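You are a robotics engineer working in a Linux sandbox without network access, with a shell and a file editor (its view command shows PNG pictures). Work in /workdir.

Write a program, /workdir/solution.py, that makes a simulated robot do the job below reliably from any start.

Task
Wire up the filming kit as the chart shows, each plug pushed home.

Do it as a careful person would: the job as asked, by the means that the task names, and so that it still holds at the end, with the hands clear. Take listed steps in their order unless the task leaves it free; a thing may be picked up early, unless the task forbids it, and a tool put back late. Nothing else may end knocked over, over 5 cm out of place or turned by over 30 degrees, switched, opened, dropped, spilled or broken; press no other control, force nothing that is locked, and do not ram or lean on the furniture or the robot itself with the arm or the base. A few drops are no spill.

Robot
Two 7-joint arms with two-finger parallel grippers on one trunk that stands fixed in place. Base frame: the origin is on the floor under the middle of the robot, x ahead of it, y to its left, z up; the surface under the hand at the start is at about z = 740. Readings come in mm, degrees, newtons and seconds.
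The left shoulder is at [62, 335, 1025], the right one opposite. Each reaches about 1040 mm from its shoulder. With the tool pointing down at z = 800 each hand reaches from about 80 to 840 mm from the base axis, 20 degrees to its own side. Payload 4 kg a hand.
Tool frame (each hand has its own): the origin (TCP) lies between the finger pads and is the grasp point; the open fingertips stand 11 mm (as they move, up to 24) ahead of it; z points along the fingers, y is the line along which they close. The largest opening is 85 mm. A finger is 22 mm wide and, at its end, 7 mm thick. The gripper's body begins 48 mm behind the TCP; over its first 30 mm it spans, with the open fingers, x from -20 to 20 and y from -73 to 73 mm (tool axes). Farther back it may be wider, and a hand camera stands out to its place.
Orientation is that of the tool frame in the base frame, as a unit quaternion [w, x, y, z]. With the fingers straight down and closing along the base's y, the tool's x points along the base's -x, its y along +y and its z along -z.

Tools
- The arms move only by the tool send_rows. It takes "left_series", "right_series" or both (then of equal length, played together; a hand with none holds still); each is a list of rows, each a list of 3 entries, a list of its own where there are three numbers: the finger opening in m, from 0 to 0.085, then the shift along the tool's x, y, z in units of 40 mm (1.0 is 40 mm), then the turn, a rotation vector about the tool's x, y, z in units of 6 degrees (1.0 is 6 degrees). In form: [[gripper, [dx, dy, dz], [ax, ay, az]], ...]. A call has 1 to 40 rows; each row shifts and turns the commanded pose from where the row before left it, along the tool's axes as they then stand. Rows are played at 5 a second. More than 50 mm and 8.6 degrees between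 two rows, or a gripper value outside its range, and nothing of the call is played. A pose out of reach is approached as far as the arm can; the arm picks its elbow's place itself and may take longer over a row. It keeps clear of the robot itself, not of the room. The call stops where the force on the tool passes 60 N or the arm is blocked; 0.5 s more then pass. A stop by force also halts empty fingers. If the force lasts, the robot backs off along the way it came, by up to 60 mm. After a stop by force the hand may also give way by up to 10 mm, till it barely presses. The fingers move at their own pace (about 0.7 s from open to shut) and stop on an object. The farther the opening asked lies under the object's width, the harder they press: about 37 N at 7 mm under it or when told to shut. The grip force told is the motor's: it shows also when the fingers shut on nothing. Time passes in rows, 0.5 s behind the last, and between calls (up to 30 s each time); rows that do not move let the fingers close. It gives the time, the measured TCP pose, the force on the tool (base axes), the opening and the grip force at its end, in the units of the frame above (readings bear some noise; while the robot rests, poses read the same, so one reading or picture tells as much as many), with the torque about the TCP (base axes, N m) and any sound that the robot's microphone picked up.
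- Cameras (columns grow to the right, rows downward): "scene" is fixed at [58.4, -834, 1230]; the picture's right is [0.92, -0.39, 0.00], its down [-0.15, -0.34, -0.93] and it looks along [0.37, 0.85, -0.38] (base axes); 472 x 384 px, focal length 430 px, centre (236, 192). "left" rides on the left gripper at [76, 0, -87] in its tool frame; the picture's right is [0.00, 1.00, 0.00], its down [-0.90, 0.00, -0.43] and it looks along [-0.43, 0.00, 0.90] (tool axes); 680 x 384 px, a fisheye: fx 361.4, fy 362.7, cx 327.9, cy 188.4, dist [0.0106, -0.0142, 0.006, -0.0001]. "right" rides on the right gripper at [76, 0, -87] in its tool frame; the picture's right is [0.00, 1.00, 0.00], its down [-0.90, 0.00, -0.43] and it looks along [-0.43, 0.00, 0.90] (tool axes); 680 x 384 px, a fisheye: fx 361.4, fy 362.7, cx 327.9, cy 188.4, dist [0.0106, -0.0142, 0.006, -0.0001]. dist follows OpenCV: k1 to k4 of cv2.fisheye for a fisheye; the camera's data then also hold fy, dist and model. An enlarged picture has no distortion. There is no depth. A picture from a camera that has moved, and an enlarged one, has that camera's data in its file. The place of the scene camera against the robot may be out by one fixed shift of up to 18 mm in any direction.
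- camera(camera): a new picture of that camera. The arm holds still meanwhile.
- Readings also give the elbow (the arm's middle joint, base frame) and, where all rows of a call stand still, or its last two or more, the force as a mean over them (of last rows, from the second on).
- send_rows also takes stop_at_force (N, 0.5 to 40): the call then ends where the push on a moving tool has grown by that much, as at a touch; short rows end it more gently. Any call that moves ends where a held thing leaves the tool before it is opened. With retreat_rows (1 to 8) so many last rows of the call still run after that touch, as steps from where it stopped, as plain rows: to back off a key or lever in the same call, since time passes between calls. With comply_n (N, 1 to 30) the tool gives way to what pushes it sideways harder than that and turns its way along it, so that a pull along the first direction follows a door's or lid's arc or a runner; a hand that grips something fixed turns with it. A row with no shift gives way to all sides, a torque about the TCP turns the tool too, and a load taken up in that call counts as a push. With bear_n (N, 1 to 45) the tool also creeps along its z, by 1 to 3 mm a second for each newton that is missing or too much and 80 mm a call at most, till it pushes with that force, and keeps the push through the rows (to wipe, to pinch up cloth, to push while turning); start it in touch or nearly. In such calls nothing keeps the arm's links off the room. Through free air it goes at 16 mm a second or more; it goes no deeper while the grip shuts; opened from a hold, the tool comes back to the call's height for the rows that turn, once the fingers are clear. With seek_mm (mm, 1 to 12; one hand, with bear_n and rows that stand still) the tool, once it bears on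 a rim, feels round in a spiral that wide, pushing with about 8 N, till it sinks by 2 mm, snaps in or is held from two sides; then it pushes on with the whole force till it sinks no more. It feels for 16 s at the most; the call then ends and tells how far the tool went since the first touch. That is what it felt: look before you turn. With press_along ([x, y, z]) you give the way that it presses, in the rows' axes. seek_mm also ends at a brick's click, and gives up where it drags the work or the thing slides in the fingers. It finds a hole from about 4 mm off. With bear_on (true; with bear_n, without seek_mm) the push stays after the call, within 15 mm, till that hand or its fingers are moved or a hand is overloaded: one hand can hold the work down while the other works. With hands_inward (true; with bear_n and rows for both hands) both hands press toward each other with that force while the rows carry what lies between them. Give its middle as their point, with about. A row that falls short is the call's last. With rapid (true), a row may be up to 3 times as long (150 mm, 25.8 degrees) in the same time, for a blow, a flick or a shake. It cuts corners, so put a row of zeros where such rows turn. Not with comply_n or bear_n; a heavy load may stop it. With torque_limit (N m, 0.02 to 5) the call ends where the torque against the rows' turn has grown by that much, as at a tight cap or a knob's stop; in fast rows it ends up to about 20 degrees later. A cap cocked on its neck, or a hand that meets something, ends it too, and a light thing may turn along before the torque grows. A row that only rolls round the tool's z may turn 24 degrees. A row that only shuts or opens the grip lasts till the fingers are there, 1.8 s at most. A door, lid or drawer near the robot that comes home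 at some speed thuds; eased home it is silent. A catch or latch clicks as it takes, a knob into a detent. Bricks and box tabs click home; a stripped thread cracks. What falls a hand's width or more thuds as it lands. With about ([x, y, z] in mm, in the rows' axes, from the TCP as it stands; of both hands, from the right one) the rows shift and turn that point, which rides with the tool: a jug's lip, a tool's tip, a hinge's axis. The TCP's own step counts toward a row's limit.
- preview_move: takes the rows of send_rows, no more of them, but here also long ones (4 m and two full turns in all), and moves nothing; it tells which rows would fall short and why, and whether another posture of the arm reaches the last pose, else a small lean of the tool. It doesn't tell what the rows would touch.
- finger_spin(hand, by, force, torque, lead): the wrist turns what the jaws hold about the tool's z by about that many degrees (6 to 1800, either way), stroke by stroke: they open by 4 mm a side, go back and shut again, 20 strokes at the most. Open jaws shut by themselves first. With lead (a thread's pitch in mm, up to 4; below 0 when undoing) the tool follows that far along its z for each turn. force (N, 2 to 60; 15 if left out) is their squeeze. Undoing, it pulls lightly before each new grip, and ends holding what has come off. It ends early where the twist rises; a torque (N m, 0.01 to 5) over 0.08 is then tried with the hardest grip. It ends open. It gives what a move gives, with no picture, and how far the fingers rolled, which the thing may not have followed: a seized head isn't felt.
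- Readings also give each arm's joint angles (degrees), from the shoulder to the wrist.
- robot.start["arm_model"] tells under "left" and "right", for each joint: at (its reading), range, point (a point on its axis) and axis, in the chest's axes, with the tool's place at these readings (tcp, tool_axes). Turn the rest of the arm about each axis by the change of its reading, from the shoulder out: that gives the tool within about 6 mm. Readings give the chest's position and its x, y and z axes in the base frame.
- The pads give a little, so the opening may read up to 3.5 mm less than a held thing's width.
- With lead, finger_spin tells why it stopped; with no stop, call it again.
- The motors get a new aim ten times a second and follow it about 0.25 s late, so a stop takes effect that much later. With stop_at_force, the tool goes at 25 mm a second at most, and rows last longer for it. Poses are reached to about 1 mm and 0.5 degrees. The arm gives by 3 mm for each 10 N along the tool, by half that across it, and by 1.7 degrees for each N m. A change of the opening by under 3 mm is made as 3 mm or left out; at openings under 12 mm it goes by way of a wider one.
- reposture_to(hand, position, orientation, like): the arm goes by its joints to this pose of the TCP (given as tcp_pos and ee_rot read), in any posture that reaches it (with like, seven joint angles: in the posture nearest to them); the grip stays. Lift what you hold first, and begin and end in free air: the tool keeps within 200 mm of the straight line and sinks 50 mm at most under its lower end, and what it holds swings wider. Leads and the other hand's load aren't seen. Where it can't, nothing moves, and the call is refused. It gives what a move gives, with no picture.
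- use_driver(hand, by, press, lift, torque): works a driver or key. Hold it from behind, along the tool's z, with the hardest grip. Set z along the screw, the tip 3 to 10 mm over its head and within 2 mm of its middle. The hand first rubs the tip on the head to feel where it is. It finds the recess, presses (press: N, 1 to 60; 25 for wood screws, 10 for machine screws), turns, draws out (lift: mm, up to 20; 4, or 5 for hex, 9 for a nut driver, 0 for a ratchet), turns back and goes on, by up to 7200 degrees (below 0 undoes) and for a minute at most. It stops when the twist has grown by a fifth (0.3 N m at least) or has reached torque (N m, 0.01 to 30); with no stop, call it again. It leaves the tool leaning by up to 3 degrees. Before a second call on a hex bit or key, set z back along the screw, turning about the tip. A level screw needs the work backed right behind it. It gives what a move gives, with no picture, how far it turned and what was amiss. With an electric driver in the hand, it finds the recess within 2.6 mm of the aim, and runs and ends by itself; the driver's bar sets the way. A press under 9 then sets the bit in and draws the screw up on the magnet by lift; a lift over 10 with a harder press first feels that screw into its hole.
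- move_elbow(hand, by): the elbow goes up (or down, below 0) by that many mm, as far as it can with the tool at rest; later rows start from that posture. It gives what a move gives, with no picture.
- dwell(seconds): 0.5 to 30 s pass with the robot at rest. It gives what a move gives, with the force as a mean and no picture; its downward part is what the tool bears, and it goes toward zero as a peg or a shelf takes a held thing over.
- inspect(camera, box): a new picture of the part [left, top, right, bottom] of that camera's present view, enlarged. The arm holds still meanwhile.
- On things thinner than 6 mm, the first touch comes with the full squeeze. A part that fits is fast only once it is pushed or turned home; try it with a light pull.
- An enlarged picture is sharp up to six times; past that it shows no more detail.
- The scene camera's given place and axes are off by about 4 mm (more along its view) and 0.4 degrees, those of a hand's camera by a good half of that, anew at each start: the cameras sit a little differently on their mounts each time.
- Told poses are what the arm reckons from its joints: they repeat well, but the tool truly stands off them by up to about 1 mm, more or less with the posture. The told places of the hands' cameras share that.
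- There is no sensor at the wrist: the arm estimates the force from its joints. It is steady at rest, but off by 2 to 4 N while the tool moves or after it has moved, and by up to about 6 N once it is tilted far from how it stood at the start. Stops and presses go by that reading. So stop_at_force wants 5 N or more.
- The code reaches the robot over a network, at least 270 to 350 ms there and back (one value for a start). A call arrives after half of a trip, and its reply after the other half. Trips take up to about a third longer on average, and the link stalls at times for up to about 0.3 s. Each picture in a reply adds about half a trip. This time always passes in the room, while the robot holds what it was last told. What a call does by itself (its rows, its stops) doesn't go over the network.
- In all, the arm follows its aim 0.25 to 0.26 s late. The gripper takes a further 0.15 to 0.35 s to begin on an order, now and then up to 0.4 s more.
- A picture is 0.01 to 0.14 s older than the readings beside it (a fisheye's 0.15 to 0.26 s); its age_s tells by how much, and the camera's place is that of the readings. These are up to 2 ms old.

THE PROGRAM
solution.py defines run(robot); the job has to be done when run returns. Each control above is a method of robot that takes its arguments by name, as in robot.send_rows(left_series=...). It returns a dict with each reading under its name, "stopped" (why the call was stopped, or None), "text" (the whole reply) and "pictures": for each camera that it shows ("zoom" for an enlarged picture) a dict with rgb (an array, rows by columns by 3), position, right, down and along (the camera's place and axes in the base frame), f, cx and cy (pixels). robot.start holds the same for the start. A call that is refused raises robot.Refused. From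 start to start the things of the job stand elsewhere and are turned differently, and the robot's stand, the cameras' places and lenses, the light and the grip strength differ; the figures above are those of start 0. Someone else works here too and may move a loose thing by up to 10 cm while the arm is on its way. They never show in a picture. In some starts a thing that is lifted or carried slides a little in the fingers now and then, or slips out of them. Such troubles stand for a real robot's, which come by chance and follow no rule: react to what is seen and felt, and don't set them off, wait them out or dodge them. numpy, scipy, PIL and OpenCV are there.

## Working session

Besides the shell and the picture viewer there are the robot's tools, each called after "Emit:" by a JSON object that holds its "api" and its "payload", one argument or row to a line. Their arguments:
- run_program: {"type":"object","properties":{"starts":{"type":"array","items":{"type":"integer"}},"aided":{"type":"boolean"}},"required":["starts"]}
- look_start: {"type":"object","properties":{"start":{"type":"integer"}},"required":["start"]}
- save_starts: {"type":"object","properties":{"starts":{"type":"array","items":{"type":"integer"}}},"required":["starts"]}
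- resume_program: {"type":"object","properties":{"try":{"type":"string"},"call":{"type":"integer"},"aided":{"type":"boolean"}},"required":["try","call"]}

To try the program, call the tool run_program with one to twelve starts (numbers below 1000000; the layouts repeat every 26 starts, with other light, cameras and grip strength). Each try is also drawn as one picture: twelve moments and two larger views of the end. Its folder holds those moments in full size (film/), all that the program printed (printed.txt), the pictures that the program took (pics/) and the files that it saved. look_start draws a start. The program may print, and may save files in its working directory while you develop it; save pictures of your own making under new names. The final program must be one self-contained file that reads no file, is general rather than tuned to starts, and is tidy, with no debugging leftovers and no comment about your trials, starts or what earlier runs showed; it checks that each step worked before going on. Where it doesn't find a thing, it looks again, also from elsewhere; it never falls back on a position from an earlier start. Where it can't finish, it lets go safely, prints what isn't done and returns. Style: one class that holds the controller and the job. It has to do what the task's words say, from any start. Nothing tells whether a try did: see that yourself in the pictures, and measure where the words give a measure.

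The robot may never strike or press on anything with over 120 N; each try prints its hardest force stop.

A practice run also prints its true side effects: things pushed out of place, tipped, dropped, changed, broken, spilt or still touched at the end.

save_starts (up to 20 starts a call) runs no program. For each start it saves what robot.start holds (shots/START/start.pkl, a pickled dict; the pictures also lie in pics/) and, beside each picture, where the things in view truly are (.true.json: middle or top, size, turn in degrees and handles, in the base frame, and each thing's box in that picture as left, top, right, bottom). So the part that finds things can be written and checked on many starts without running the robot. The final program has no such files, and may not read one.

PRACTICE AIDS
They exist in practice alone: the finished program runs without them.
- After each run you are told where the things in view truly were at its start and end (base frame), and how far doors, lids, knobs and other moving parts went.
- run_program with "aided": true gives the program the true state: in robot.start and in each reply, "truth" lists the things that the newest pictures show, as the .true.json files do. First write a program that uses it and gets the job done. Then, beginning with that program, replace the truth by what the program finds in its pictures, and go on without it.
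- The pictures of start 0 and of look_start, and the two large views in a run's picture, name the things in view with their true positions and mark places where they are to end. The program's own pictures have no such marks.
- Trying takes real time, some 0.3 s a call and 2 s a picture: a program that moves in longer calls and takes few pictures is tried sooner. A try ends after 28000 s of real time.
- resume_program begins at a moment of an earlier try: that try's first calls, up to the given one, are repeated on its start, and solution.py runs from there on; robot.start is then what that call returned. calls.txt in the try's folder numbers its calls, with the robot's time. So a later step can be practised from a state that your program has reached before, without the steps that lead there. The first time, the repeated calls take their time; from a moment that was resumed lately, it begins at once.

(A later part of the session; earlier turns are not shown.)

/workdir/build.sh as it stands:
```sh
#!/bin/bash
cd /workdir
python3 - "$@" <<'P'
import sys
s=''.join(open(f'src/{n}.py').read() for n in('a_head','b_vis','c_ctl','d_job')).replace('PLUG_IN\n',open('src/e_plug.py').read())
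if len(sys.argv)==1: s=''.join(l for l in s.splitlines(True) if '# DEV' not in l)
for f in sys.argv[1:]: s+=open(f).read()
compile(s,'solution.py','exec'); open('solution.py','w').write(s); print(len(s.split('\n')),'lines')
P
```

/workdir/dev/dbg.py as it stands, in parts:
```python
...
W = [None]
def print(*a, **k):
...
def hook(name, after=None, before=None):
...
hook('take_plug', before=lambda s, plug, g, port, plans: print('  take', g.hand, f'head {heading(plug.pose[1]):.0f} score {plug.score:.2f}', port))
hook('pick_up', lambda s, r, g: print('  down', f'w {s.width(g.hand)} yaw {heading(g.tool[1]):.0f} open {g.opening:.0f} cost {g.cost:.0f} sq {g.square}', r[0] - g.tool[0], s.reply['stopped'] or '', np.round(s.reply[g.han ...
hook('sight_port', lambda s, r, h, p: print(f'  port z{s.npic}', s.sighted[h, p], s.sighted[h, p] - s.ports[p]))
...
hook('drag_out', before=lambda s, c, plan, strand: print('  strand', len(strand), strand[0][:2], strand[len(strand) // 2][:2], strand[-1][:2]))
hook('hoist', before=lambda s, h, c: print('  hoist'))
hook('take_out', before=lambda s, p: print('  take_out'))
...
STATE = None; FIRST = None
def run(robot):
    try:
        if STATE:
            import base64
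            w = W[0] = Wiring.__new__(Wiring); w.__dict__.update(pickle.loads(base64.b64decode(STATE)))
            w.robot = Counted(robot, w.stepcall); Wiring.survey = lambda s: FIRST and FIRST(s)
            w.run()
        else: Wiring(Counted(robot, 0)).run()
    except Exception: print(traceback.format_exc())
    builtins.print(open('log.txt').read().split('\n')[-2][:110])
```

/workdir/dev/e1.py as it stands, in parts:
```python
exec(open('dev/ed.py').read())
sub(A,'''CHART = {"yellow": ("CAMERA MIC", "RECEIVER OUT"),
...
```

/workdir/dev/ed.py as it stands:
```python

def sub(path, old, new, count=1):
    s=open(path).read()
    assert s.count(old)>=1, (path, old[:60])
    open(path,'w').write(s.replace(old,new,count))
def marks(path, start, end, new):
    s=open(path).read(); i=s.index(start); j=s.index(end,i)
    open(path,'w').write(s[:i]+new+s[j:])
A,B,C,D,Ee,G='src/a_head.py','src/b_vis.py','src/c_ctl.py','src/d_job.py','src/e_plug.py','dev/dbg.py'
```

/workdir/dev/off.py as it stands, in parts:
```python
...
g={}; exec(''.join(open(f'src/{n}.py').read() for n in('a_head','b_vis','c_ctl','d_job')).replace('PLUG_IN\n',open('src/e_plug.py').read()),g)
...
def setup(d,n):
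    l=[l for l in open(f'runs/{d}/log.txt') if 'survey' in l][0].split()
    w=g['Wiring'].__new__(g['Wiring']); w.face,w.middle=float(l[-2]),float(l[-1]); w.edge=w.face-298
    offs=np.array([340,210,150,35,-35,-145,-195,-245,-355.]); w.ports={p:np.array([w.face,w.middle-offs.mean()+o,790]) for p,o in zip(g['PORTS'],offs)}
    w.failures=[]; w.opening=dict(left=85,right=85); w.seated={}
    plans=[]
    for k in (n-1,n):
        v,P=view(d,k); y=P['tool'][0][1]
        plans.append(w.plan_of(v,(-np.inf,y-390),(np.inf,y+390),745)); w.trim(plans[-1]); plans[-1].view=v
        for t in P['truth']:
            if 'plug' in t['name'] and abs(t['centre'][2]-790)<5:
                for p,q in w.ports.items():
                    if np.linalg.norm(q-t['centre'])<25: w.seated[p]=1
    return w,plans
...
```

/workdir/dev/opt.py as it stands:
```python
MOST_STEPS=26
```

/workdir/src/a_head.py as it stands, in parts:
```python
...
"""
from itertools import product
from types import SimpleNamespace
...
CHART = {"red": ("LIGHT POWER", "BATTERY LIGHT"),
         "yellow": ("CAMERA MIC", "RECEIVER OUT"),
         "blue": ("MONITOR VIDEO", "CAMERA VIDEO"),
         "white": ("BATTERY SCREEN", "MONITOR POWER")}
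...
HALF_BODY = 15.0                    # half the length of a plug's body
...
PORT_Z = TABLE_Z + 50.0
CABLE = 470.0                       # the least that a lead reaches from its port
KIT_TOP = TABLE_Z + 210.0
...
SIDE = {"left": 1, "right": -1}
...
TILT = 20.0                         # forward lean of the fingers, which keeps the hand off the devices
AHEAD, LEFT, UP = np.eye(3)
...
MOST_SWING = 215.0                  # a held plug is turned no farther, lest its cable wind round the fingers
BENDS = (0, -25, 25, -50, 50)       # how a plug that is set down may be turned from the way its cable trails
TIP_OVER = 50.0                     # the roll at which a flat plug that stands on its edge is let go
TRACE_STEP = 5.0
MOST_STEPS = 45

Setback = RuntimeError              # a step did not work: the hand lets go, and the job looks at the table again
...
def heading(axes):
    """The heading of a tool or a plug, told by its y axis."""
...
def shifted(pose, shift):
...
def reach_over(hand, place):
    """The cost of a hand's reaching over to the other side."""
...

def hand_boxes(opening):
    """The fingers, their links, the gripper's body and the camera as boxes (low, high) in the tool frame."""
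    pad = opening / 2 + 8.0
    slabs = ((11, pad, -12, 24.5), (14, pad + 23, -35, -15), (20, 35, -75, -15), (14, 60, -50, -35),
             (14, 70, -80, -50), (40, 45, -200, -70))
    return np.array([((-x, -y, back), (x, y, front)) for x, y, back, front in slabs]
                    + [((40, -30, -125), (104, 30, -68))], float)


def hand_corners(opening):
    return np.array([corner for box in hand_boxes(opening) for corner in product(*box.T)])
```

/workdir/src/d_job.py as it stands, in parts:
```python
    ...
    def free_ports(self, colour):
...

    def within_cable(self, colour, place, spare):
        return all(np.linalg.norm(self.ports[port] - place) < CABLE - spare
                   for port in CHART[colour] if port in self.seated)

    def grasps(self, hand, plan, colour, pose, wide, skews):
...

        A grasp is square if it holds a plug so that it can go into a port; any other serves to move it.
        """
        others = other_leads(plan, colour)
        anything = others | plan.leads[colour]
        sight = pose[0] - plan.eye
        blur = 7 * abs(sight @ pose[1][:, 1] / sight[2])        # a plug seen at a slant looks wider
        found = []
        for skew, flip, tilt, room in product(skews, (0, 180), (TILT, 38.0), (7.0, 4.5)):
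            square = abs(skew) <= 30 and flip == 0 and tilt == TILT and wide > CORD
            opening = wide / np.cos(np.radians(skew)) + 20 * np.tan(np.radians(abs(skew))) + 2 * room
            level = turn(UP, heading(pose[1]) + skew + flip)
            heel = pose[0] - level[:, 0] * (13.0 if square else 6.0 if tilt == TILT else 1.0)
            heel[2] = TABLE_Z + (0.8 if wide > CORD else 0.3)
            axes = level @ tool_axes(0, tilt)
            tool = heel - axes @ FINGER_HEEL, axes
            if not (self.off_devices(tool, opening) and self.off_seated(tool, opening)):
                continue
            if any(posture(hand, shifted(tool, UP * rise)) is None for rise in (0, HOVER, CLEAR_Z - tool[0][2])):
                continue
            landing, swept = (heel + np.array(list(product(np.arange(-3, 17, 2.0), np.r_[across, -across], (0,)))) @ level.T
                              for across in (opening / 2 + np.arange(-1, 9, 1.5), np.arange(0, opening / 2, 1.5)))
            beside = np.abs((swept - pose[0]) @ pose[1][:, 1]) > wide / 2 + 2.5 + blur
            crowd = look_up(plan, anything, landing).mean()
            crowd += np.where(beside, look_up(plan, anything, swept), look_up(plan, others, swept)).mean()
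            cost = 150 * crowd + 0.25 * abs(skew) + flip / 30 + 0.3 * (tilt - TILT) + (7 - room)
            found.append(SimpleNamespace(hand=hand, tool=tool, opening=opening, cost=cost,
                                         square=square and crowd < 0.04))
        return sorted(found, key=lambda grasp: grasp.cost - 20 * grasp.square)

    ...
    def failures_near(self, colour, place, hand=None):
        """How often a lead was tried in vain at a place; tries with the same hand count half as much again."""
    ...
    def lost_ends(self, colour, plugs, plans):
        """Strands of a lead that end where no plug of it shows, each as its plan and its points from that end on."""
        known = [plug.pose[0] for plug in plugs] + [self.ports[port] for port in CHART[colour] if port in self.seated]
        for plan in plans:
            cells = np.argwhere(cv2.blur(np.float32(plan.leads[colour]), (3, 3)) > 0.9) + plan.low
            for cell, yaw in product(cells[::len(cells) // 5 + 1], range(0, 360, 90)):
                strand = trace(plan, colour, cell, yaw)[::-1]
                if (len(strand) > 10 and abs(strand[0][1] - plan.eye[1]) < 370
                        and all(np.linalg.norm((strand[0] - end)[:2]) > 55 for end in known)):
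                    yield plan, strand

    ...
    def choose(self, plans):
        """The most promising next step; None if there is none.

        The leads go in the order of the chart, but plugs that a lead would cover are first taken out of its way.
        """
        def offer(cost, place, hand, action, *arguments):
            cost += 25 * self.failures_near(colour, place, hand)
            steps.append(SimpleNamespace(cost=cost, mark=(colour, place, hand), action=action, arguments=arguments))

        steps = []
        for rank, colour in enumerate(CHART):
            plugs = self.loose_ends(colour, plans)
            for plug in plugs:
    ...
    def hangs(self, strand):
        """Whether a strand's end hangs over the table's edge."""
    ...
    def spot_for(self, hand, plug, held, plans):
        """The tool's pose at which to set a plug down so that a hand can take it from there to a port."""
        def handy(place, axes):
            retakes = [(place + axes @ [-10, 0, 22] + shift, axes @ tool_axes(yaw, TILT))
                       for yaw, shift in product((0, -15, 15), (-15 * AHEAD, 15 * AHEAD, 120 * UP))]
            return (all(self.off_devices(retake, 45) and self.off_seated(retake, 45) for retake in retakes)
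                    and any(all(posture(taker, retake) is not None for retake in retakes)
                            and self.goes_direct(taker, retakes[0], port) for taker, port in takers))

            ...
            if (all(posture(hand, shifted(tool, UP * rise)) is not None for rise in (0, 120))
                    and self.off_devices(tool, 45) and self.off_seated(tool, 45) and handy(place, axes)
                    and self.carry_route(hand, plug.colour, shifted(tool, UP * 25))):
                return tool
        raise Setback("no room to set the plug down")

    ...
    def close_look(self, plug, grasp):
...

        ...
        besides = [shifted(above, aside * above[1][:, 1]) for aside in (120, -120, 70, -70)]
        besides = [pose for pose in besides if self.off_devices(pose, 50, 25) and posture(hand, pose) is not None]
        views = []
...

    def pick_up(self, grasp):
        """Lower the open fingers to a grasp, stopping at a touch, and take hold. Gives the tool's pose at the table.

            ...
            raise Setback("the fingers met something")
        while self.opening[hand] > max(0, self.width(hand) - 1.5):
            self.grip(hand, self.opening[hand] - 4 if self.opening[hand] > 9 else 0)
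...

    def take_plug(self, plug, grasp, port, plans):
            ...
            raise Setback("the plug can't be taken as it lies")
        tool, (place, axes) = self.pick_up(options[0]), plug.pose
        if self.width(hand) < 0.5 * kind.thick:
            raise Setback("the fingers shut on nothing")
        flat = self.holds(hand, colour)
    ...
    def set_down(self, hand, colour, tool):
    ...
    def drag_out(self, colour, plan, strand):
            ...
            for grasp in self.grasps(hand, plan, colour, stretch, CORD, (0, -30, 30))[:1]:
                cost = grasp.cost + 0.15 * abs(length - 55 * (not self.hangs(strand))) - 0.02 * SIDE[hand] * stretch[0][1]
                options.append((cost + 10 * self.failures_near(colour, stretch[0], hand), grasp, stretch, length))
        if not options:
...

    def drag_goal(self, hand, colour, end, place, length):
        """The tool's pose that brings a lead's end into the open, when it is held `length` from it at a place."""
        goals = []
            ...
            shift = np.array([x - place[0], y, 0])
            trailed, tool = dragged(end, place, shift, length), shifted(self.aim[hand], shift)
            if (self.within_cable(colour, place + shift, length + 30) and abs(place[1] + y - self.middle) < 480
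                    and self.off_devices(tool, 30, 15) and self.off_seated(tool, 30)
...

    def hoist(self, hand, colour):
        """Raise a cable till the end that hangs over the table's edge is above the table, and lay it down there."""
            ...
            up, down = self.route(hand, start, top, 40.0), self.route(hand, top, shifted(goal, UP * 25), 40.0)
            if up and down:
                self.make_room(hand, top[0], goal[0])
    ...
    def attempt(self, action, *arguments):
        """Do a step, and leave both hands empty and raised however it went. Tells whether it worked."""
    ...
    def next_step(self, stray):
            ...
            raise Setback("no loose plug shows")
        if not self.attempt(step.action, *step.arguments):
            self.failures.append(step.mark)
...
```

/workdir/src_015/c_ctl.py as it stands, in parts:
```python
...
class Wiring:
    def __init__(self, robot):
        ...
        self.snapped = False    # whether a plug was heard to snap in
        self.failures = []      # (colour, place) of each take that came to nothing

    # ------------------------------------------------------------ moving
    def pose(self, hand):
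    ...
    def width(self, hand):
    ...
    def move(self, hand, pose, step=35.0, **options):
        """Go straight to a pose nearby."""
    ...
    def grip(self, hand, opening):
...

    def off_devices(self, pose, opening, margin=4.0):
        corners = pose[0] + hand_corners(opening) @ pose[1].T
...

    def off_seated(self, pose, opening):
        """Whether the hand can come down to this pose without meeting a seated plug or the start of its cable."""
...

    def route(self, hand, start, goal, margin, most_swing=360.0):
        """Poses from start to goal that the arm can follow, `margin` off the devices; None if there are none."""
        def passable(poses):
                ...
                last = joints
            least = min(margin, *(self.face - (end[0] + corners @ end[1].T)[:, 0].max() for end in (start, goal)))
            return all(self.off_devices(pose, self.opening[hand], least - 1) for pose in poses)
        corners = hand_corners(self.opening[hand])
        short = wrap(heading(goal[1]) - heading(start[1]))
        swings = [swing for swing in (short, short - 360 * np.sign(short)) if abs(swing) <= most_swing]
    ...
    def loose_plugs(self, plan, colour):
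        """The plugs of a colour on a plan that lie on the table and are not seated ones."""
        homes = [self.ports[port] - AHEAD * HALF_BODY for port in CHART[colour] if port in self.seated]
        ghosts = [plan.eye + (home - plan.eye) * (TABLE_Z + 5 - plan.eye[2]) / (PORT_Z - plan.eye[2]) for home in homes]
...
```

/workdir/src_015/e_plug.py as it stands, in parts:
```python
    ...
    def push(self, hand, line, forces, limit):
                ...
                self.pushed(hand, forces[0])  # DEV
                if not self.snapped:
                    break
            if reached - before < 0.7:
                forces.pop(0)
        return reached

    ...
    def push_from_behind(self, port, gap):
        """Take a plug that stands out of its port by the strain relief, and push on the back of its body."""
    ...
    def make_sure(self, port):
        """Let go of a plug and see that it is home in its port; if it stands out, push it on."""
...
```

View /workdir/v/a.png

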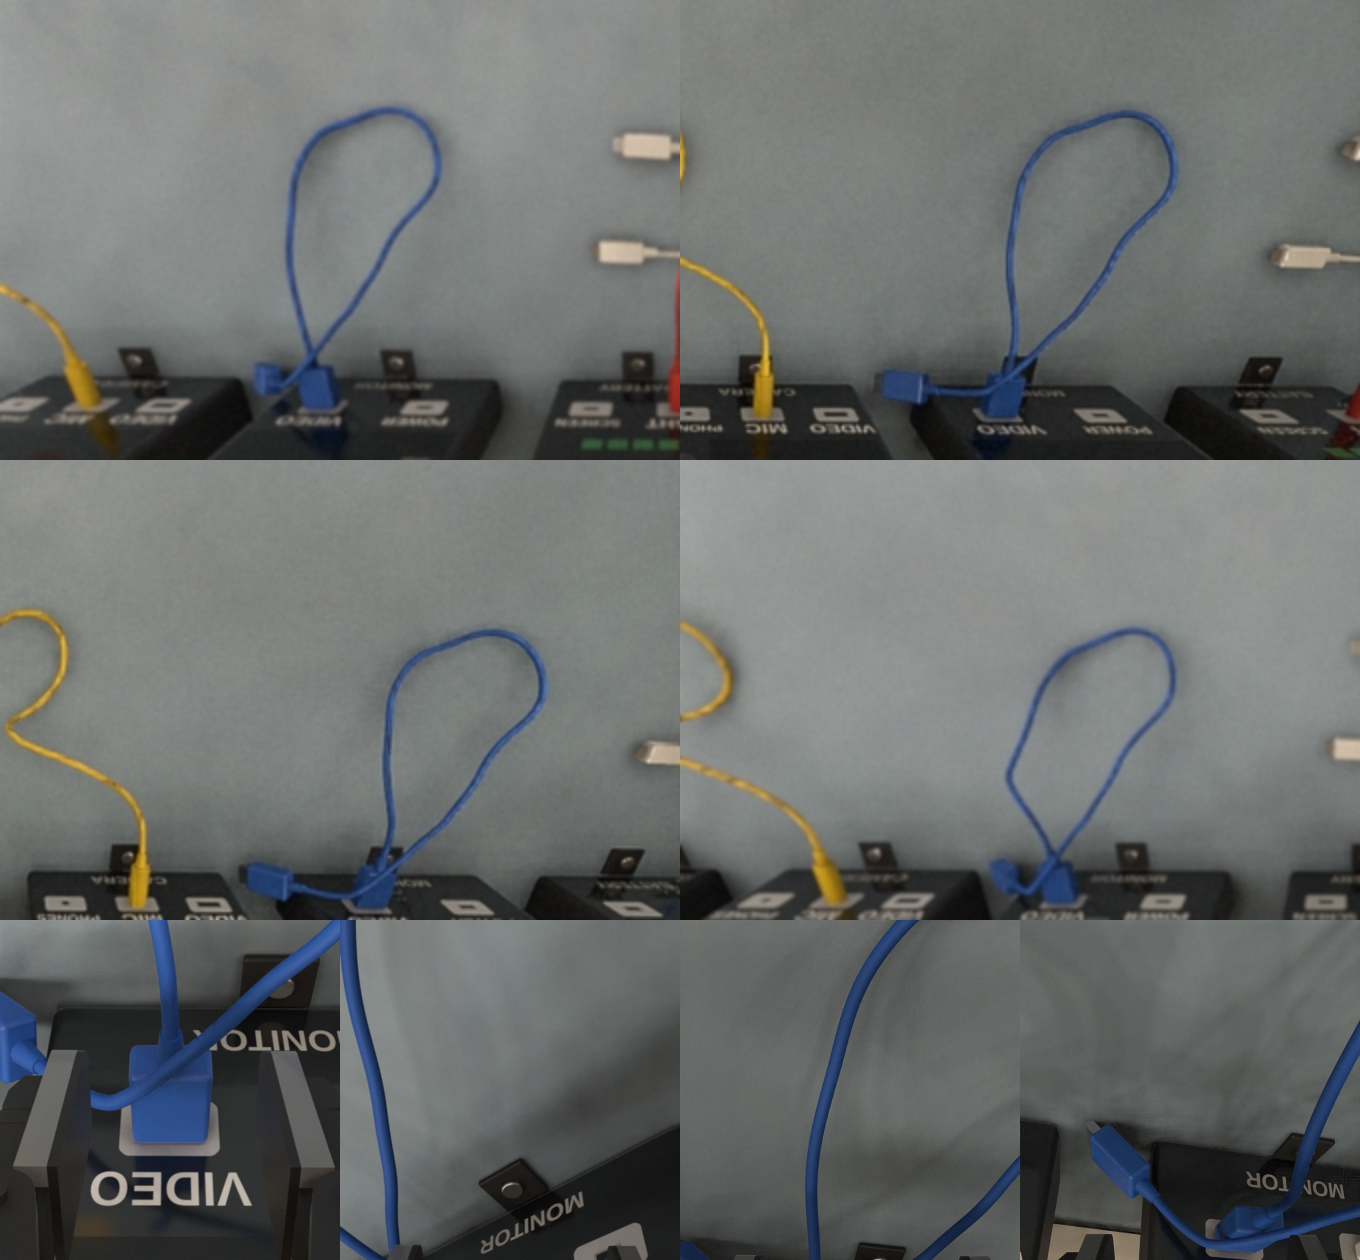

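```bash
cd /workdir && rm -rf src_017 && cp -r src src_017 && cat > dev/e2.py <<'E'
exec(open('dev/ed.py').read())
sub(A,'MOST_STEPS = 45','MOST_STEPS = 60')
sub(A,'''BENDS = (''','''HEELS = {0.0: 11.0, TILT: 6.0, 38.0: 1.0}   # for each lean of the fingers, how far their heel is behind what they take
BENDS = (''')
sub(C,'''        self.failures = []      # (colour, place) of each take that came to nothing
''','''        self.failures = []      # (colour, place, hand) of each take that came to nothing
        self.efforts = []       # the colour of each step since a plug last went in
''')
sub(D,'''(0, 180), (TILT, 38.0), (7.0, 4.5))''','''(0, 180), HEELS, (7.0, 4.5))''')
sub(D,'''(13.0 if square else 6.0 if tilt == TILT else 1.0)''','''(13.0 if square else HEELS[tilt])''')
marks(D,'            landing, swept = (','            beside = ','''            sole = np.arange(-3, 23 - 0.3 * tilt, 2.0)
            landing, swept = (heel + np.array(list(product(sole, np.r_[across, -across], (0,)))) @ level.T
                              for across in (opening / 2 + np.arange(-1, 9, 1.5), np.arange(0, opening / 2, 1.5)))
''')
sub(D,'0.3 * (tilt - TILT) + (7 - room)','0.2 * tilt + (7 - room)')
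sub(D,'''    def within_cable(self, colour, place, spare):
        return all(np.linalg.norm(self.ports[port] - place) < CABLE - spare
                   for port in CHART[colour] if port in self.seated)
''','''    def anchors(self, colour):
        """The places of the ports in which a lead is seated."""
        return [self.ports[port] for port in CHART[colour] if port in self.seated]

    def within_cable(self, colour, place, spare):
        return all(np.linalg.norm(anchor - place) < CABLE - spare for anchor in self.anchors(colour))
''')
sub(D,'''[self.ports[port] for port in CHART[colour] if port in self.seated]
        for plan in plans:''','''self.anchors(colour)
        for plan in plans:''')
sub(C,'''[self.ports[port] - AHEAD * HALF_BODY for port in CHART[colour] if port in self.seated]''','''[anchor - AHEAD * HALF_BODY for anchor in self.anchors(colour)]''')
sub(D,'''        The leads go in the order of the chart, but plugs that a lead would cover are first taken out of its way.
''','''        The leads go in the order of the chart, but plugs that a lead would cover are first taken out of its way,
        and a lead that gives trouble waits for the next, which may be lying on it.
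''')
sub(D,'''            cost += 25 * self.failures_near(colour, place, hand)
''','''            cost += 25 * self.failures_near(colour, place, hand) + 30 * self.efforts.count(colour)
''')
sub(D,'''        if not self.attempt(step.action''','''        self.efforts.append(step.mark[0])
        if not self.attempt(step.action''')
sub(Ee,'''        if not self.snapped:
            self.push_from_behind(port, max(home - reached, 4))
        self.make_sure(port)
''','''        if not self.snapped:
            self.push_from_behind(port, max(home - reached, 4))
        self.make_sure(port)
        self.efforts.clear()
''')
marks(D,'        while self.opening[hand] > max(0','        return tool\n','''        while self.opening[hand] > max(0, self.width(hand) - 3):
            self.grip(hand, self.opening[hand] - 3.5 if self.opening[hand] > 8 else 0)
        tool = self.pose(hand)
        if not self.move(hand, shifted(self.aim[hand], UP * 8), step=3) or self.width(hand) < self.opening[hand] + 1:
            self.grip(hand, grasp.opening)
            raise Setback("nothing stayed in the fingers")
        self.grip(hand, 0)
''')
sub(D,'''            raise Setback("the fingers shut on nothing")''','''            raise Setback("the fingers missed the plug")''')
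sub(D,'''                options.append((cost + 10 *''','''                cost += sum(0.5 * max(0, 160 - np.linalg.norm(stretch[0] - anchor)) for anchor in self.anchors(colour))
                options.append((cost + 10 *''')
sub(D,'''0.15 * abs(length - 55 * (not self.hangs(strand))) - 0.02 * SIDE[hand] * stretch[0][1]''','''reach_over(hand, stretch[0])
                cost += 0.5 * length if self.hangs(strand) else 0.15 * abs(length - 55)''')
marks(D,'        self.pick_up(options[0])\n        if self.width(hand) < 1','    def drag_goal','''        tool = self.pick_up(options[0])
        if self.hangs(strand):
            self.hoist(hand, colour, tool, stretch[0])
        else:
            self.set_down(hand, colour, self.drag_goal(hand, colour, tool, strand[0], stretch[0], length))

''')
sub(D,'def drag_goal(self, hand, colour, end, place, length):','def drag_goal(self, hand, colour, start, end, place, length):')
sub(D,'''when it is held `length` from it at a place."""''','''when at `start` it holds a place `length` from it."""''')
sub(D,'shifted(self.aim[hand], shift)\n            if (self.within','shifted(start, shift)\n            if (self.within')
marks(D,'    def hoist(','            if up and down','''    def hoist(self, hand, colour, tool, place):
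        """Raise a cable, held at a place, till the end that hangs over the edge is above the table; lay it down there."""
        root = [*self.anchors(colour), np.array([self.face, place[1], PORT_Z])][0] - 45 * AHEAD
        slack = max(110.0, np.linalg.norm(place - root) - 10)
        outward = 1 if root[1] > self.ports[self.free_ports(colour)[0]][1] else -1
        for side, back, share in product((outward, -outward), (40, 95), (1.0, 0.7)):
            top = shifted(tool, root - place + [-back, 0, np.sqrt(slack ** 2 - back ** 2)])
            goal = shifted(tool, (root - place + [-90, side * share * np.sqrt(slack ** 2 - 100 ** 2), 0]) * [1, 1, 0])
            up, down = self.route(hand, self.aim[hand], top, 20.0), self.route(hand, top, shifted(goal, UP * 25), 20.0)
''')
sub(G,"hook('hoist', before=lambda s, h, c: print('  hoist'))","hook('hoist', before=lambda s, h, c, t, p: print('  hoist', p))")
sub(G,"yaw {heading(g.tool[1]):.0f} open","yaw {heading(g.tool[1]):.0f} tilt {np.degrees(np.arccos(min(1,-g.tool[1][2,2]))):.0f} open")
sub('dev/off.py','w.failures=[];','w.failures=[]; w.efforts=[];')
E
python3 dev/e2.py && sed -n '/def drag_out/,/^PLUG_IN/p' src/d_job.py
```

```text
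    def drag_out(self, colour, plan, strand):
        """Draw the end of a strand, whose plug can't be taken or doesn't show, into the open by its cable."""
        self.failures.append((colour, strand[0], None))
        options = []
        for index, hand in product(range(3, min(len(strand) - 2, 48), 2), SIDE):
            along = strand[index + 2] - strand[index - 2]
            stretch = strand[index], turn(UP, np.degrees(np.arctan2(along[1], along[0])))
            length = np.linalg.norm(np.diff(strand[:index + 1], axis=0), axis=1).sum()
            for grasp in self.grasps(hand, plan, colour, stretch, CORD, (0, -30, 30))[:1]:
                cost = grasp.cost + reach_over(hand, stretch[0])
                cost += 0.5 * length if self.hangs(strand) else 0.15 * abs(length - 55)
                cost += sum(0.5 * max(0, 160 - np.linalg.norm(stretch[0] - anchor)) for anchor in self.anchors(colour))
                options.append((cost + 10 * self.failures_near(colour, stretch[0], hand), grasp, stretch, length))
        if not options:
            raise Setback(f"the {colour} cable can't be taken either")
        _, grasp, stretch, length = min(options, key=lambda option: option[0])
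        hand = grasp.hand
        self.failures.append((colour, stretch[0], hand))
        self.make_room(hand, stretch[0])
        self.travel(hand, shifted(grasp.tool, UP * HOVER), 50)
        self.spread_elbow(hand)
        close = self.plan_of(self.zoom(hand, stretch[0], 60), stretch[0][:2] - 50, stretch[0][:2] + 50, stretch[0][2])
        self.trim(close)
        stretch, share = settle(close, colour, stretch)
        options = self.grasps(hand, close, colour, stretch, CORD, (0, -15, 15, -30, 30))
        if share < 0.45 or not options:
            raise Setback("the cable is not where it was seen")
        tool = self.pick_up(options[0])
        if self.hangs(strand):
            self.hoist(hand, colour, tool, stretch[0])
        else:
            self.set_down(hand, colour, self.drag_goal(hand, colour, tool, strand[0], stretch[0], length))

    def drag_goal(self, hand, colour, start, end, place, length):
        """The tool's pose that brings a lead's end into the open, when at `start` it holds a place `length` from it."""
        goals = []
        for x, y in product(np.arange(self.edge + 40, self.face - 80, 25.0), np.arange(-300, 301, 30.0)):
            shift = np.array([x - place[0], y, 0])
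            trailed, tool = dragged(end, place, shift, length), shifted(start, shift)
            if (self.within_cable(colour, place + shift, length + 30) and abs(place[1] + y - self.middle) < 480
                    and self.off_devices(tool, 30, 15) and self.off_seated(tool, 30)
                    and all(posture(hand, shifted(tool, UP * rise)) is not None for rise in (0, 120))):
                cost = max(0, trailed[0] - self.face + 120) + max(0, self.edge + 90 - trailed[0])
                goals.append((cost + 0.1 * np.linalg.norm(shift) + 100 * (np.linalg.norm(trailed - end) < 50), tool))
        if not goals:
            raise Setback("no room to draw the cable")
        return min(goals, key=lambda goal: goal[0])[1]

    def hoist(self, hand, colour, tool, place):
        """Raise a cable, held at a place, till the end that hangs over the edge is above the table; lay it down there."""
        root = [*self.anchors(colour), np.array([self.face, place[1], PORT_Z])][0] - 45 * AHEAD
        slack = max(110.0, np.linalg.norm(place - root) - 10)
        outward = 1 if root[1] > self.ports[self.free_ports(colour)[0]][1] else -1
        for side, back, share in product((outward, -outward), (40, 95), (1.0, 0.7)):
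            top = shifted(tool, root - place + [-back, 0, np.sqrt(slack ** 2 - back ** 2)])
            goal = shifted(tool, (root - place + [-90, side * share * np.sqrt(slack ** 2 - 100 ** 2), 0]) * [1, 1, 0])
            up, down = self.route(hand, self.aim[hand], top, 20.0), self.route(hand, top, shifted(goal, UP * 25), 20.0)
            if up and down:
                self.make_room(hand, top[0], goal[0])
                if not self.follow(hand, up + down, stop_at_force=SNAG_FORCE):
                    raise Setback("the cable caught on something")
                self.release(hand, goal)
                return
        raise Setback("no room to raise the cable")

PLUG_IN
```

```bash
cd /workdir && cat > dev/e3.py <<'E'
exec(open('dev/ed.py').read())
marks(C,'    def off_devices(','    def off_seated','''    def clearance(self, pose, opening):
        """How far the hand stays off the fronts of the devices."""
        corners = pose[0] + hand_corners(opening) @ pose[1].T
        return self.face - corners[corners[:, 2] < KIT_TOP, 0].max(initial=-np.inf)

''')
marks(C,'            least = min(margin','        short = wrap','''            return all(self.clearance(pose, opening) > least - 1 for pose in poses)

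        opening = self.opening[hand]
        least = min(margin, self.clearance(start, opening), self.clearance(goal, opening))
''')
sub(D,'''if not (self.off_devices(tool, opening) and self.off_seated(tool, opening)):''','''if not self.unhindered(tool, opening):''')
sub(D,'''all(self.off_devices(retake, 45) and self.off_seated(retake, 45) for retake in retakes)''','''all(self.unhindered(retake, 45) for retake in retakes)''')
sub(D,'''self.off_devices(tool, 45) and self.off_seated(tool, 45)''','''self.unhindered(tool, 45)''')
sub(D,'''self.off_devices(pose, 50, 25)''','''self.clearance(pose, 50) > 25''')
sub(D,'''self.off_devices(tool, 30, 15) and self.off_seated(tool, 30)''','''self.unhindered(tool, 30, 15)''')
marks(C,'    def off_seated(','    def route(','''    def unhindered(self, pose, opening, margin=4.0):
        """Whether the hand can come down to a pose off the devices, the seated plugs and the start of their cables."""
        shadow = np.reshape([self.ports[port] - [back, 0, down] for port in self.seated
                             for back in range(5, 70, 10) for down in range(-5, 50, 10)], (-1, 3))
        local, boxes = ((shadow - pose[0]) @ pose[1])[:, None], hand_boxes(opening)
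        return (self.clearance(pose, opening) > margin
                and not np.any(np.all((local > boxes[:, 0] - 11) & (local < boxes[:, 1] + 11), axis=2)))

''')
sub(G,'''            w = W[0] = Wiring.__new__(Wiring); w.__dict__.update(pickle.loads(base64.b64decode(STATE)))
''','''            states = [(pickle.loads(base64.b64decode(s)), n) for s, n in STATE]
            state, globals()['MOST_STEPS'] = min(states, key=lambda s: abs(s[0]['reply']['clock'] - robot.start['clock']))
            w = W[0] = Wiring.__new__(Wiring); w.efforts = []; w.__dict__.update(state); print('resumed', robot.start['clock'])
''')
E
python3 dev/e3.py; grep -n "off_devices\|off_seated" src/*.py; cat > dev/res.sh <<'E'
#!/bin/bash
# res.sh rundir:call:steps ...
cd /workdir
{ echo "STATE=["; for a in "$@"; do IFS=: read d c n <<< "$a"; echo "('$(base64 -w0 runs/$d/state_$c.pkl)', $n),"; done; echo "]"; } > dev/opt.py
./build.sh dev/dbg.py dev/opt.py
E
python3 - <<'E'
import re
s=open('/workdir/src/a_head.py').read()
s=s.replace("from itertools import product","from functools import lru_cache\nfrom itertools import product")
s=s.replace("def hand_boxes(","@lru_cache\ndef hand_boxes(").replace("def hand_corners(","@lru_cache\ndef hand_corners(")
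open('/workdir/src/a_head.py','w').write(s)
E
python3 dev/offs.py 017_start1:12 017_start20:16 017_start22:96 017_start22:114 017_start22:15 015_start14:4; dev/res.sh 017_start1:50:2 017_start20:74:2 017_start22:77:7
```

```text
017_start1:12 1.3 (28, 'drag_out', ('red', array([357., 357., 742.]), None), '') 
017_start20:16 1.1 (28, 'drag_out', ('red', array([254., 227., 742.]), None), '') 
017_start22:96 0.9 (251, 'drag_out', ('blue', array([547., -79., 746.]), None), '') 
017_start22:114 0.7 (256, 'drag_out', ('blue', array([550., -80., 746.]), None), '') 
017_start22:15 1.2 (1, 'drag_out', ('red', array([545., 214., 746.]), None), '') 
015_start14:4 1.8 (12, 'drag_out', ('blue', array([466., 180., 746.]), None), '') 
1398 lines
```

Emit:
{"api": "resume_program", "payload": {
  "try": "017_start1",
  "call": 50,
  "aided": true
}}

```text
start 1: the program ran to its end; ended at 280 s after 68 calls; force stops 0; side effects: none; picture: runs/020_start1/film.png
truly, at the start (base frame, mm): red lead middle [398.0, -186.0, 743.0]; red plug middle [394.0, -48.0, 746.0], turned -11.0 degrees; red plug middle [453.0, -59.0, 746.0], turned -11.0 degrees; white lead middle [524.0, 217.0, 743.0]; white plug middle [506.0, 81.0, 744.0], turned -175.0 degrees; white plug middle [565.0, 86.0, 744.0], turned -175.0 degrees; blue lead middle [408.0, 163.0, 743.0]; blue plug middle [392.0, 26.0, 746.0], turned -174.0 degrees; blue plug middle [452.0, 32.0, 746.0], turned -174.0 degrees; yellow lead middle [552.0, -205.0, 743.0]; yellow plug middle [524.0, -67.0, 746.0], turned -1.0 degrees; yellow plug middle [584.0, -68.0, 746.0], turned -1.0 degrees
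truly, at the end (base frame, mm): red lead middle [514.0, 345.0, 777.0]; red plug middle [635.0, 265.0, 791.0], turned -86.0 degrees; red plug middle [634.0, 395.0, 790.0], turned -90.0 degrees; white lead middle [524.0, 217.0, 743.0]; white plug middle [506.0, 81.0, 744.0], turned -175.0 degrees; white plug middle [565.0, 86.0, 744.0], turned -175.0 degrees; blue lead middle [408.0, 163.0, 743.0]; blue plug middle [392.0, 26.0, 746.0], turned -174.0 degrees; blue plug middle [452.0, 32.0, 746.0], turned -174.0 degrees; yellow lead middle [552.0, -205.0, 743.0]; yellow plug middle [524.0, -67.0, 746.0], turned -1.0 degrees; yellow plug middle [584.0, -68.0, 746.0], turned -1.0 degrees
280 Not done: no plug is home in CAMERA MIC, RECEIVER OUT, MONITOR VIDEO, CAMERA VIDEO, BATTERY SCREEN, MONITO
```

Emit:
{"api": "resume_program", "payload": {
  "try": "017_start20",
  "call": 74,
  "aided": true
}}

```text
start 20: the program ran to its end; ended at 299 s after 42 calls; force stops 0; side effects: none; picture: runs/021_start20/film.png
truly, at the start (base frame, mm): red lead middle [344.0, -244.0, 743.0]; red plug middle [284.0, -119.0, 746.0], turned 13.0 degrees; red plug middle [342.0, -105.0, 746.0], turned 13.0 degrees; white lead middle [341.0, 205.0, 743.0]; white plug middle [343.0, 68.0, 744.0], turned -167.0 degrees; white plug middle [401.0, 82.0, 744.0], turned -167.0 degrees; blue lead middle [408.0, 325.0, 743.0]; blue plug middle [436.0, 190.0, 746.0], turned -155.0 degrees; blue plug middle [491.0, 214.0, 746.0], turned -155.0 degrees; yellow lead middle [509.0, -116.0, 743.0]; yellow plug middle [543.0, -19.0, 746.0], turned 3.0 degrees; yellow plug middle [602.0, -16.0, 746.0], turned 3.0 degrees
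truly, at the end (base frame, mm): red lead middle [320.0, 240.0, 722.0]; red plug middle [226.0, 233.0, 537.0], turned 23.0 degrees; red plug middle [535.0, 265.0, 790.0], turned -90.0 degrees; white lead middle [341.0, 205.0, 743.0]; white plug middle [343.0, 68.0, 744.0], turned -167.0 degrees; white plug middle [401.0, 82.0, 744.0], turned -167.0 degrees; blue lead middle [439.0, 267.0, 746.0]; blue plug middle [435.0, 186.0, 746.0], turned -140.0 degrees; blue plug middle [452.0, 103.0, 748.0], turned -177.0 degrees; yellow lead middle [362.0, -182.0, 744.0]; yellow plug middle [396.0, -94.0, 746.0], turned -12.0 degrees; yellow plug middle [471.0, -85.0, 746.0], turned 2.0 degrees
298 Not done: no plug is home in LIGHT POWER, CAMERA MIC, RECEIVER OUT, MONITOR VIDEO, CAMERA VIDEO, BATTERY S
```

Emit:
{"api": "resume_program", "payload": {
  "try": "017_start22",
  "call": 77,
  "aided": true
}}

```text
start 22: the program ran to its end; ended at 668 s after 211 calls; force stops 0; side effects: none; picture: runs/022_start22/film.png
truly, at the start (base frame, mm): red lead middle [441.0, -336.0, 743.0]; red plug middle [394.0, -206.0, 746.0], turned 7.0 degrees; red plug middle [453.0, -198.0, 746.0], turned 7.0 degrees; white lead middle [426.0, 311.0, 743.0]; white plug middle [391.0, 179.0, 744.0], turned 178.0 degrees; white plug middle [451.0, 177.0, 744.0], turned 178.0 degrees; blue lead middle [478.0, 187.0, 744.0]; blue plug middle [420.0, 69.0, 746.0], turned 155.0 degrees; blue plug middle [474.0, 45.0, 746.0], turned 155.0 degrees; yellow lead middle [364.0, -210.0, 745.0]; yellow plug middle [378.0, -72.0, 746.0], turned -16.0 degrees; yellow plug middle [435.0, -90.0, 746.0], turned -16.0 degrees
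truly, at the end (base frame, mm): red lead middle [473.0, 82.0, 752.0]; red plug middle [442.0, -96.0, 746.0], turned -151.0 degrees; red plug middle [535.0, 215.0, 790.0], turned -90.0 degrees; white lead middle [426.0, 311.0, 743.0]; white plug middle [391.0, 179.0, 744.0], turned 178.0 degrees; white plug middle [451.0, 177.0, 744.0], turned 178.0 degrees; blue lead middle [448.0, 147.0, 747.0]; blue plug middle [417.0, 66.0, 746.0], turned 174.0 degrees; blue plug middle [371.0, 4.0, 748.0], turned 135.0 degrees; yellow lead middle [419.0, -199.0, 753.0]; yellow plug middle [537.0, -190.0, 790.0], turned -90.0 degrees; yellow plug middle [417.0, -68.0, 746.0], turned 26.0 degrees
668 Not done: no plug is home in LIGHT POWER, RECEIVER OUT, MONITOR VIDEO, CAMERA VIDEO, BATTERY SCREEN, MONIT
```

```bash
cd /workdir; for r in 020_start1 021_start20 022_start22; do echo == $r; grep -v "push\|lined\|anew\|port z" runs/$r/log.txt | cut -c1-240; done; python3 dev/plans.py 2>/dev/null; sed -i 's/sv=re.search(r.survey \\S+ (\\S+) (\\S+).,L); face,mid=float(sv\[1\]),float(sv\[2\])/import glob,pickle; S=pickle.load(open(glob.glob(f"runs\/{d}\/state_*")[0],"rb")); face,mid=S["face"],S["middle"]/' dev/plans.py; python3 dev/plans.py 020_start1 021_start20 022_start22
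```

```text
== 020_start1
140 resumed 139.6
147 STEP z12 c50 (28, 'drag_out', 'red', array([357.2, 356. , 742. ]), None) edge 351.5
147   strand 60 [357.2 356. ] [503.8 387.2] [646. 414.]
170   down w 2.4 yaw 5 tilt 0 open 18 cost 0 sq False [-0.5  0.2  0.5]  [ -42.   47.  -54.  126. -116.  -41.  -62.] 37
170   hoist [392.  360.1 742. ]
183   SHORT left [515.7 579.8 790.3] 5 [ 563.7  393.7 1010.9] 5 [ -39.   44.  -67.   72. -140.  -88.  -27.] stopped in row 10 (left hand): the force on the tool changed by as much as was asked; the commanded pose now lies on the row's line,
183 Setback: the cable caught on something.
190 STEP z15 c66 (35, 'take_plug', 'red', array([547., 318., 746.]), 'left') edge 351.5
190   take left head -112 score 0.90 BATTERY LIGHT
203   close z18 [548.6 322.7 746. ] [-109.4    0.     0. ] sh 0.99 T[548. 326. 746.] -112 91
222   down w 12.1 yaw -109 tilt 20 open 26 cost 4 sq True [ 0.3 -0.2 -0.1]  [ -45.   81.  -83.   85. -118.  -78.   73.] 80
222   inhand z19 w 12.1 [-4.   1.  24.3] d [1.1 1.4 0. ] [ 0.2 -0.1 -0.1] sh 0.80 [549.3 321.7 754.2] T[549. 325. 754.] -113 91
231   inhand z20 w 12.1 [-3.9 -0.7 24.3] d [-0.1 -1.8 -0. ] [-0.7 -7.1  0.1] sh 0.90 [603.4 261.1 790.1] T[600. 262. 790.] -3 91
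270   gap BATTERY LIGHT -0.06 z21 T[635. 265. 791.] 4 89
280 Not done: no plug is home in CAMERA MIC, RECEIVER OUT, MONITOR VIDEO, CAMERA VIDEO, BATTERY SCREEN, MONITOR POWER.
== 021_start20
195 resumed 194.6
203 STEP z16 c74 (28, 'drag_out', 'red', array([257.6, 227.5, 742. ]), None) edge 252.5
203   strand 59 [257.6 227.5] [400.4 251.3] [544. 270.]
230   down w 2.5 yaw 5 tilt 0 open 18 cost 0 sq False [ 0.6 -0.2  0.4]  [  49.   63.  -44.   71. -136.  -63.  -91.] 39
230   hoist [272.8 226.8 742. ]
230   no route right [273.1 226.7 773.2] 5 [ 465.8  265.4 1040.1] 5
230   no route right [ 465.8  265.4 1040.1] 5 [415.8  57.8 790.2] 5
230   no route right [273.1 226.7 773.2] 5 [ 465.8  265.4 1040.1] 5
230   no route right [ 465.8  265.4 1040.1] 5 [415.8 120.  790.2] 5
230   no route right [273.1 226.7 773.2] 5 [ 410.8  265.4 1023.1] 5
230   no route right [ 410.8  265.4 1023.1] 5 [415.8  57.8 790.2] 5
230   no route right [273.1 226.7 773.2] 5 [ 410.8  265.4 1023.1] 5
230   no route right [ 410.8  265.4 1023.1] 5 [415.8 120.  790.2] 5
230   no route right [273.1 226.7 773.2] 5 [ 465.8  265.4 1040.1] 5
230   no route right [ 465.8  265.4 1040.1] 5 [415.8 473.  790.2] 5
230   no route right [273.1 226.7 773.2] 5 [ 465.8  265.4 1040.1] 5
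230   no route right [ 465.8  265.4 1040.1] 5 [415.8 410.7 790.2] 5
230   no route right [273.1 226.7 773.2] 5 [ 410.8  265.4 1023.1] 5
230   no route right [ 410.8  265.4 1023.1] 5 [415.8 473.  790.2] 5
230   no route right [273.1 226.7 773.2] 5 [ 410.8  265.4 1023.1] 5
230   no route right [ 410.8  265.4 1023.1] 5 [415.8 410.7 790.2] 5
230 Setback: no room to raise the cable.
230   let_go [273.4 226.6 773.6] 2.5
248 STEP z19 c93 (121, 'drag_out', 'yellow', array([542., -19., 746.]), None) edge 252.5
248   strand 81 [542. -19.] [ 442.6 -190.3] [555.7 -64.4]
273   down w 3.1 yaw 30 tilt 0 open 18 cost 6 sq False [-0.2 -0.  -0.5]  [  -4.   56.  -52.   99. -126.  -54.  -41.] 42
273   set_down w 3.1 [ 485.2 -116.2  772.6] 30 -> [ 317.3 -176.3  764.3] 30
298 Not done: no plug is home in LIGHT POWER, CAMERA MIC, RECEIVER OUT, MONITOR VIDEO, CAMERA VIDEO, BATTERY SCREEN, MONITOR POWER.
== 022_start22
197 resumed 197.0
206 STEP z16 c77 (55, 'take_plug', 'red', array([ 368., -167.,  746.]), 'right') edge 251.5
206   take right head -105 score 0.84 None
222   close z18 [ 376.1 -165.7  746. ] [-108.    0.    0.] sh 0.79 T[ 372. -165.  746.] -108 90
260   down w 11.8 yaw -63 tilt 0 open 51 cost 30 sq False [-0.5 -0.1  0. ]  [  14.   36.  -18.  123. -154.  -24. -116.] 11
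260   set_down w 11.8 [ 375.8 -166.1  773.5] -63 -> [ 451.  -169.4  765.3] -75
283 STEP z20 c110 (89, 'take_plug', 'red', array([ 448., -167.,  746.]), 'right') edge 251.5
283   take right head -82 score 0.74 None
297   close z22 [ 453.1 -169.7  746. ] [-75.2   0.    0. ] sh 0.99 T[ 451. -171.  746.] -75 90
324   down w 12.5 yaw -75 tilt 0 open 26 cost 22 sq False [-0.5 -0.1  0.7]  [ -10.   51.  -51.  109. -126.  -48. -146.] 38
324   set_down w 12.5 [ 452.9 -170.4  774. ] -76 -> [ 411.  -169.6  766. ] -69
346 STEP z24 c135 (125, 'drag_out', 'red', array([ 408., -169.,  746.]), None) edge 251.0
346   strand 68 [ 408. -169.] [441.5  -1.1] [457.3 136. ]
372   down w 3.0 yaw 56 tilt 0 open 18 cost 0 sq False [-0.4  0.6 -0.3]  [   2.   73.  -78.  100. -105.  -76.  -42.] 70
372   set_down w 3.0 [418.  -26.5 772.6] 56 -> [465.6  34.  764.5] 56
396 STEP z27 c156 (147, 'take_plug', 'red', array([ 406., -101.,  746.]), 'left') edge 252.0
396   take left head -90 score 0.85 None
408   close z29 [ 404.7 -109.8  746. ] [-96.8   0.    0. ] sh 0.86 T[ 404. -108.  746.] -96 90
434   down w 11.8 yaw -67 tilt 0 open 39 cost 22 sq False [ 0.7 -0.4  0.6]  [  26.   64.  -55.   80. -126.  -64.  -22.] 48
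434   set_down w 11.8 [ 405.  -110.3  773. ] -67 -> [ 452.6 -119.9  765.9] -77
456 STEP z31 c184 (135, 'take_plug', 'yellow', array([350., -66., 746.]), 'right') edge 251.5
456   take right head 105 score 0.99 CAMERA MIC
472   close z34 [350.1 -70.9 746. ] [102.8   0.    0. ] sh 0.90 T[351.4 -68.9 746. ] 103 90
491   down w 12.2 yaw 103 tilt 20 open 26 cost 4 sq True [ 0.5 -0.3  0. ]  [ -21.   73.  -80.  124. -100.  -53.    2.] 72
491   inhand z35 w 12.2 [-8.   2.2 25.9] d [4.9 1.7 0. ] [ 0.1 -4.8 -0. ] sh 0.96 [347.2 -66.7 754. ] T[349.4 -68.9 754. ] 103 90
503   inhand z36 w 12.2 [-8.7  3.  26.1] d [ 0.7  0.8 -0.1] [-0.2 -0.7  0. ] sh 0.92 [ 498.7 -187.7  789.7] T[ 495. -190.  790.] 0 90
542   gap CAMERA MIC 0.03 z37 T[ 535. -190.  790.] 0 90
551 STEP z39 c236 (40, 'take_plug', 'red', array([ 456., -117.,  746.]), 'right') edge 252.0
551   take right head -75 score 0.95 None
562   close z41 [ 458.5 -118.6  746. ] [-73.1   0.    0. ] sh 1.00 T[ 456. -120.  746.] -73 90
579   down w 11.8 yaw -73 tilt 0 open 21 cost 8 sq False [ 0.2 -0.3  0. ]  [   0.   51.  -44.  104. -132.  -47. -143.] 34
579   set_down w 11.8 [ 459.  -118.4  773.2] -73 -> [452.2 -69.7 765.3] -67
605 STEP z43 c259 (112, 'take_plug', 'red', array([426., -96., 746.]), 'right') edge 251.5
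605   take right head -75 score 0.83 None
616   close z45 [427.7 -92.3 746. ] [-74.7   0.    0. ] sh 0.84 T[427. -95. 746.] -74 90
648   down w 17.1 yaw -45 tilt 0 open 39 cost 29 sq False [ 0.2 -0.3  0.1]  [   3.   51.  -48.  106. -128.  -47. -123.] 36
648   set_down w 17.1 [428.2 -92.3 773.5] -45 -> [451.8 -69.6 765.4] -30
668 Not done: no plug is home in LIGHT POWER, RECEIVER OUT, MONITOR VIDEO, CAMERA VIDEO, BATTERY SCREEN, MONITOR POWER.
12
```

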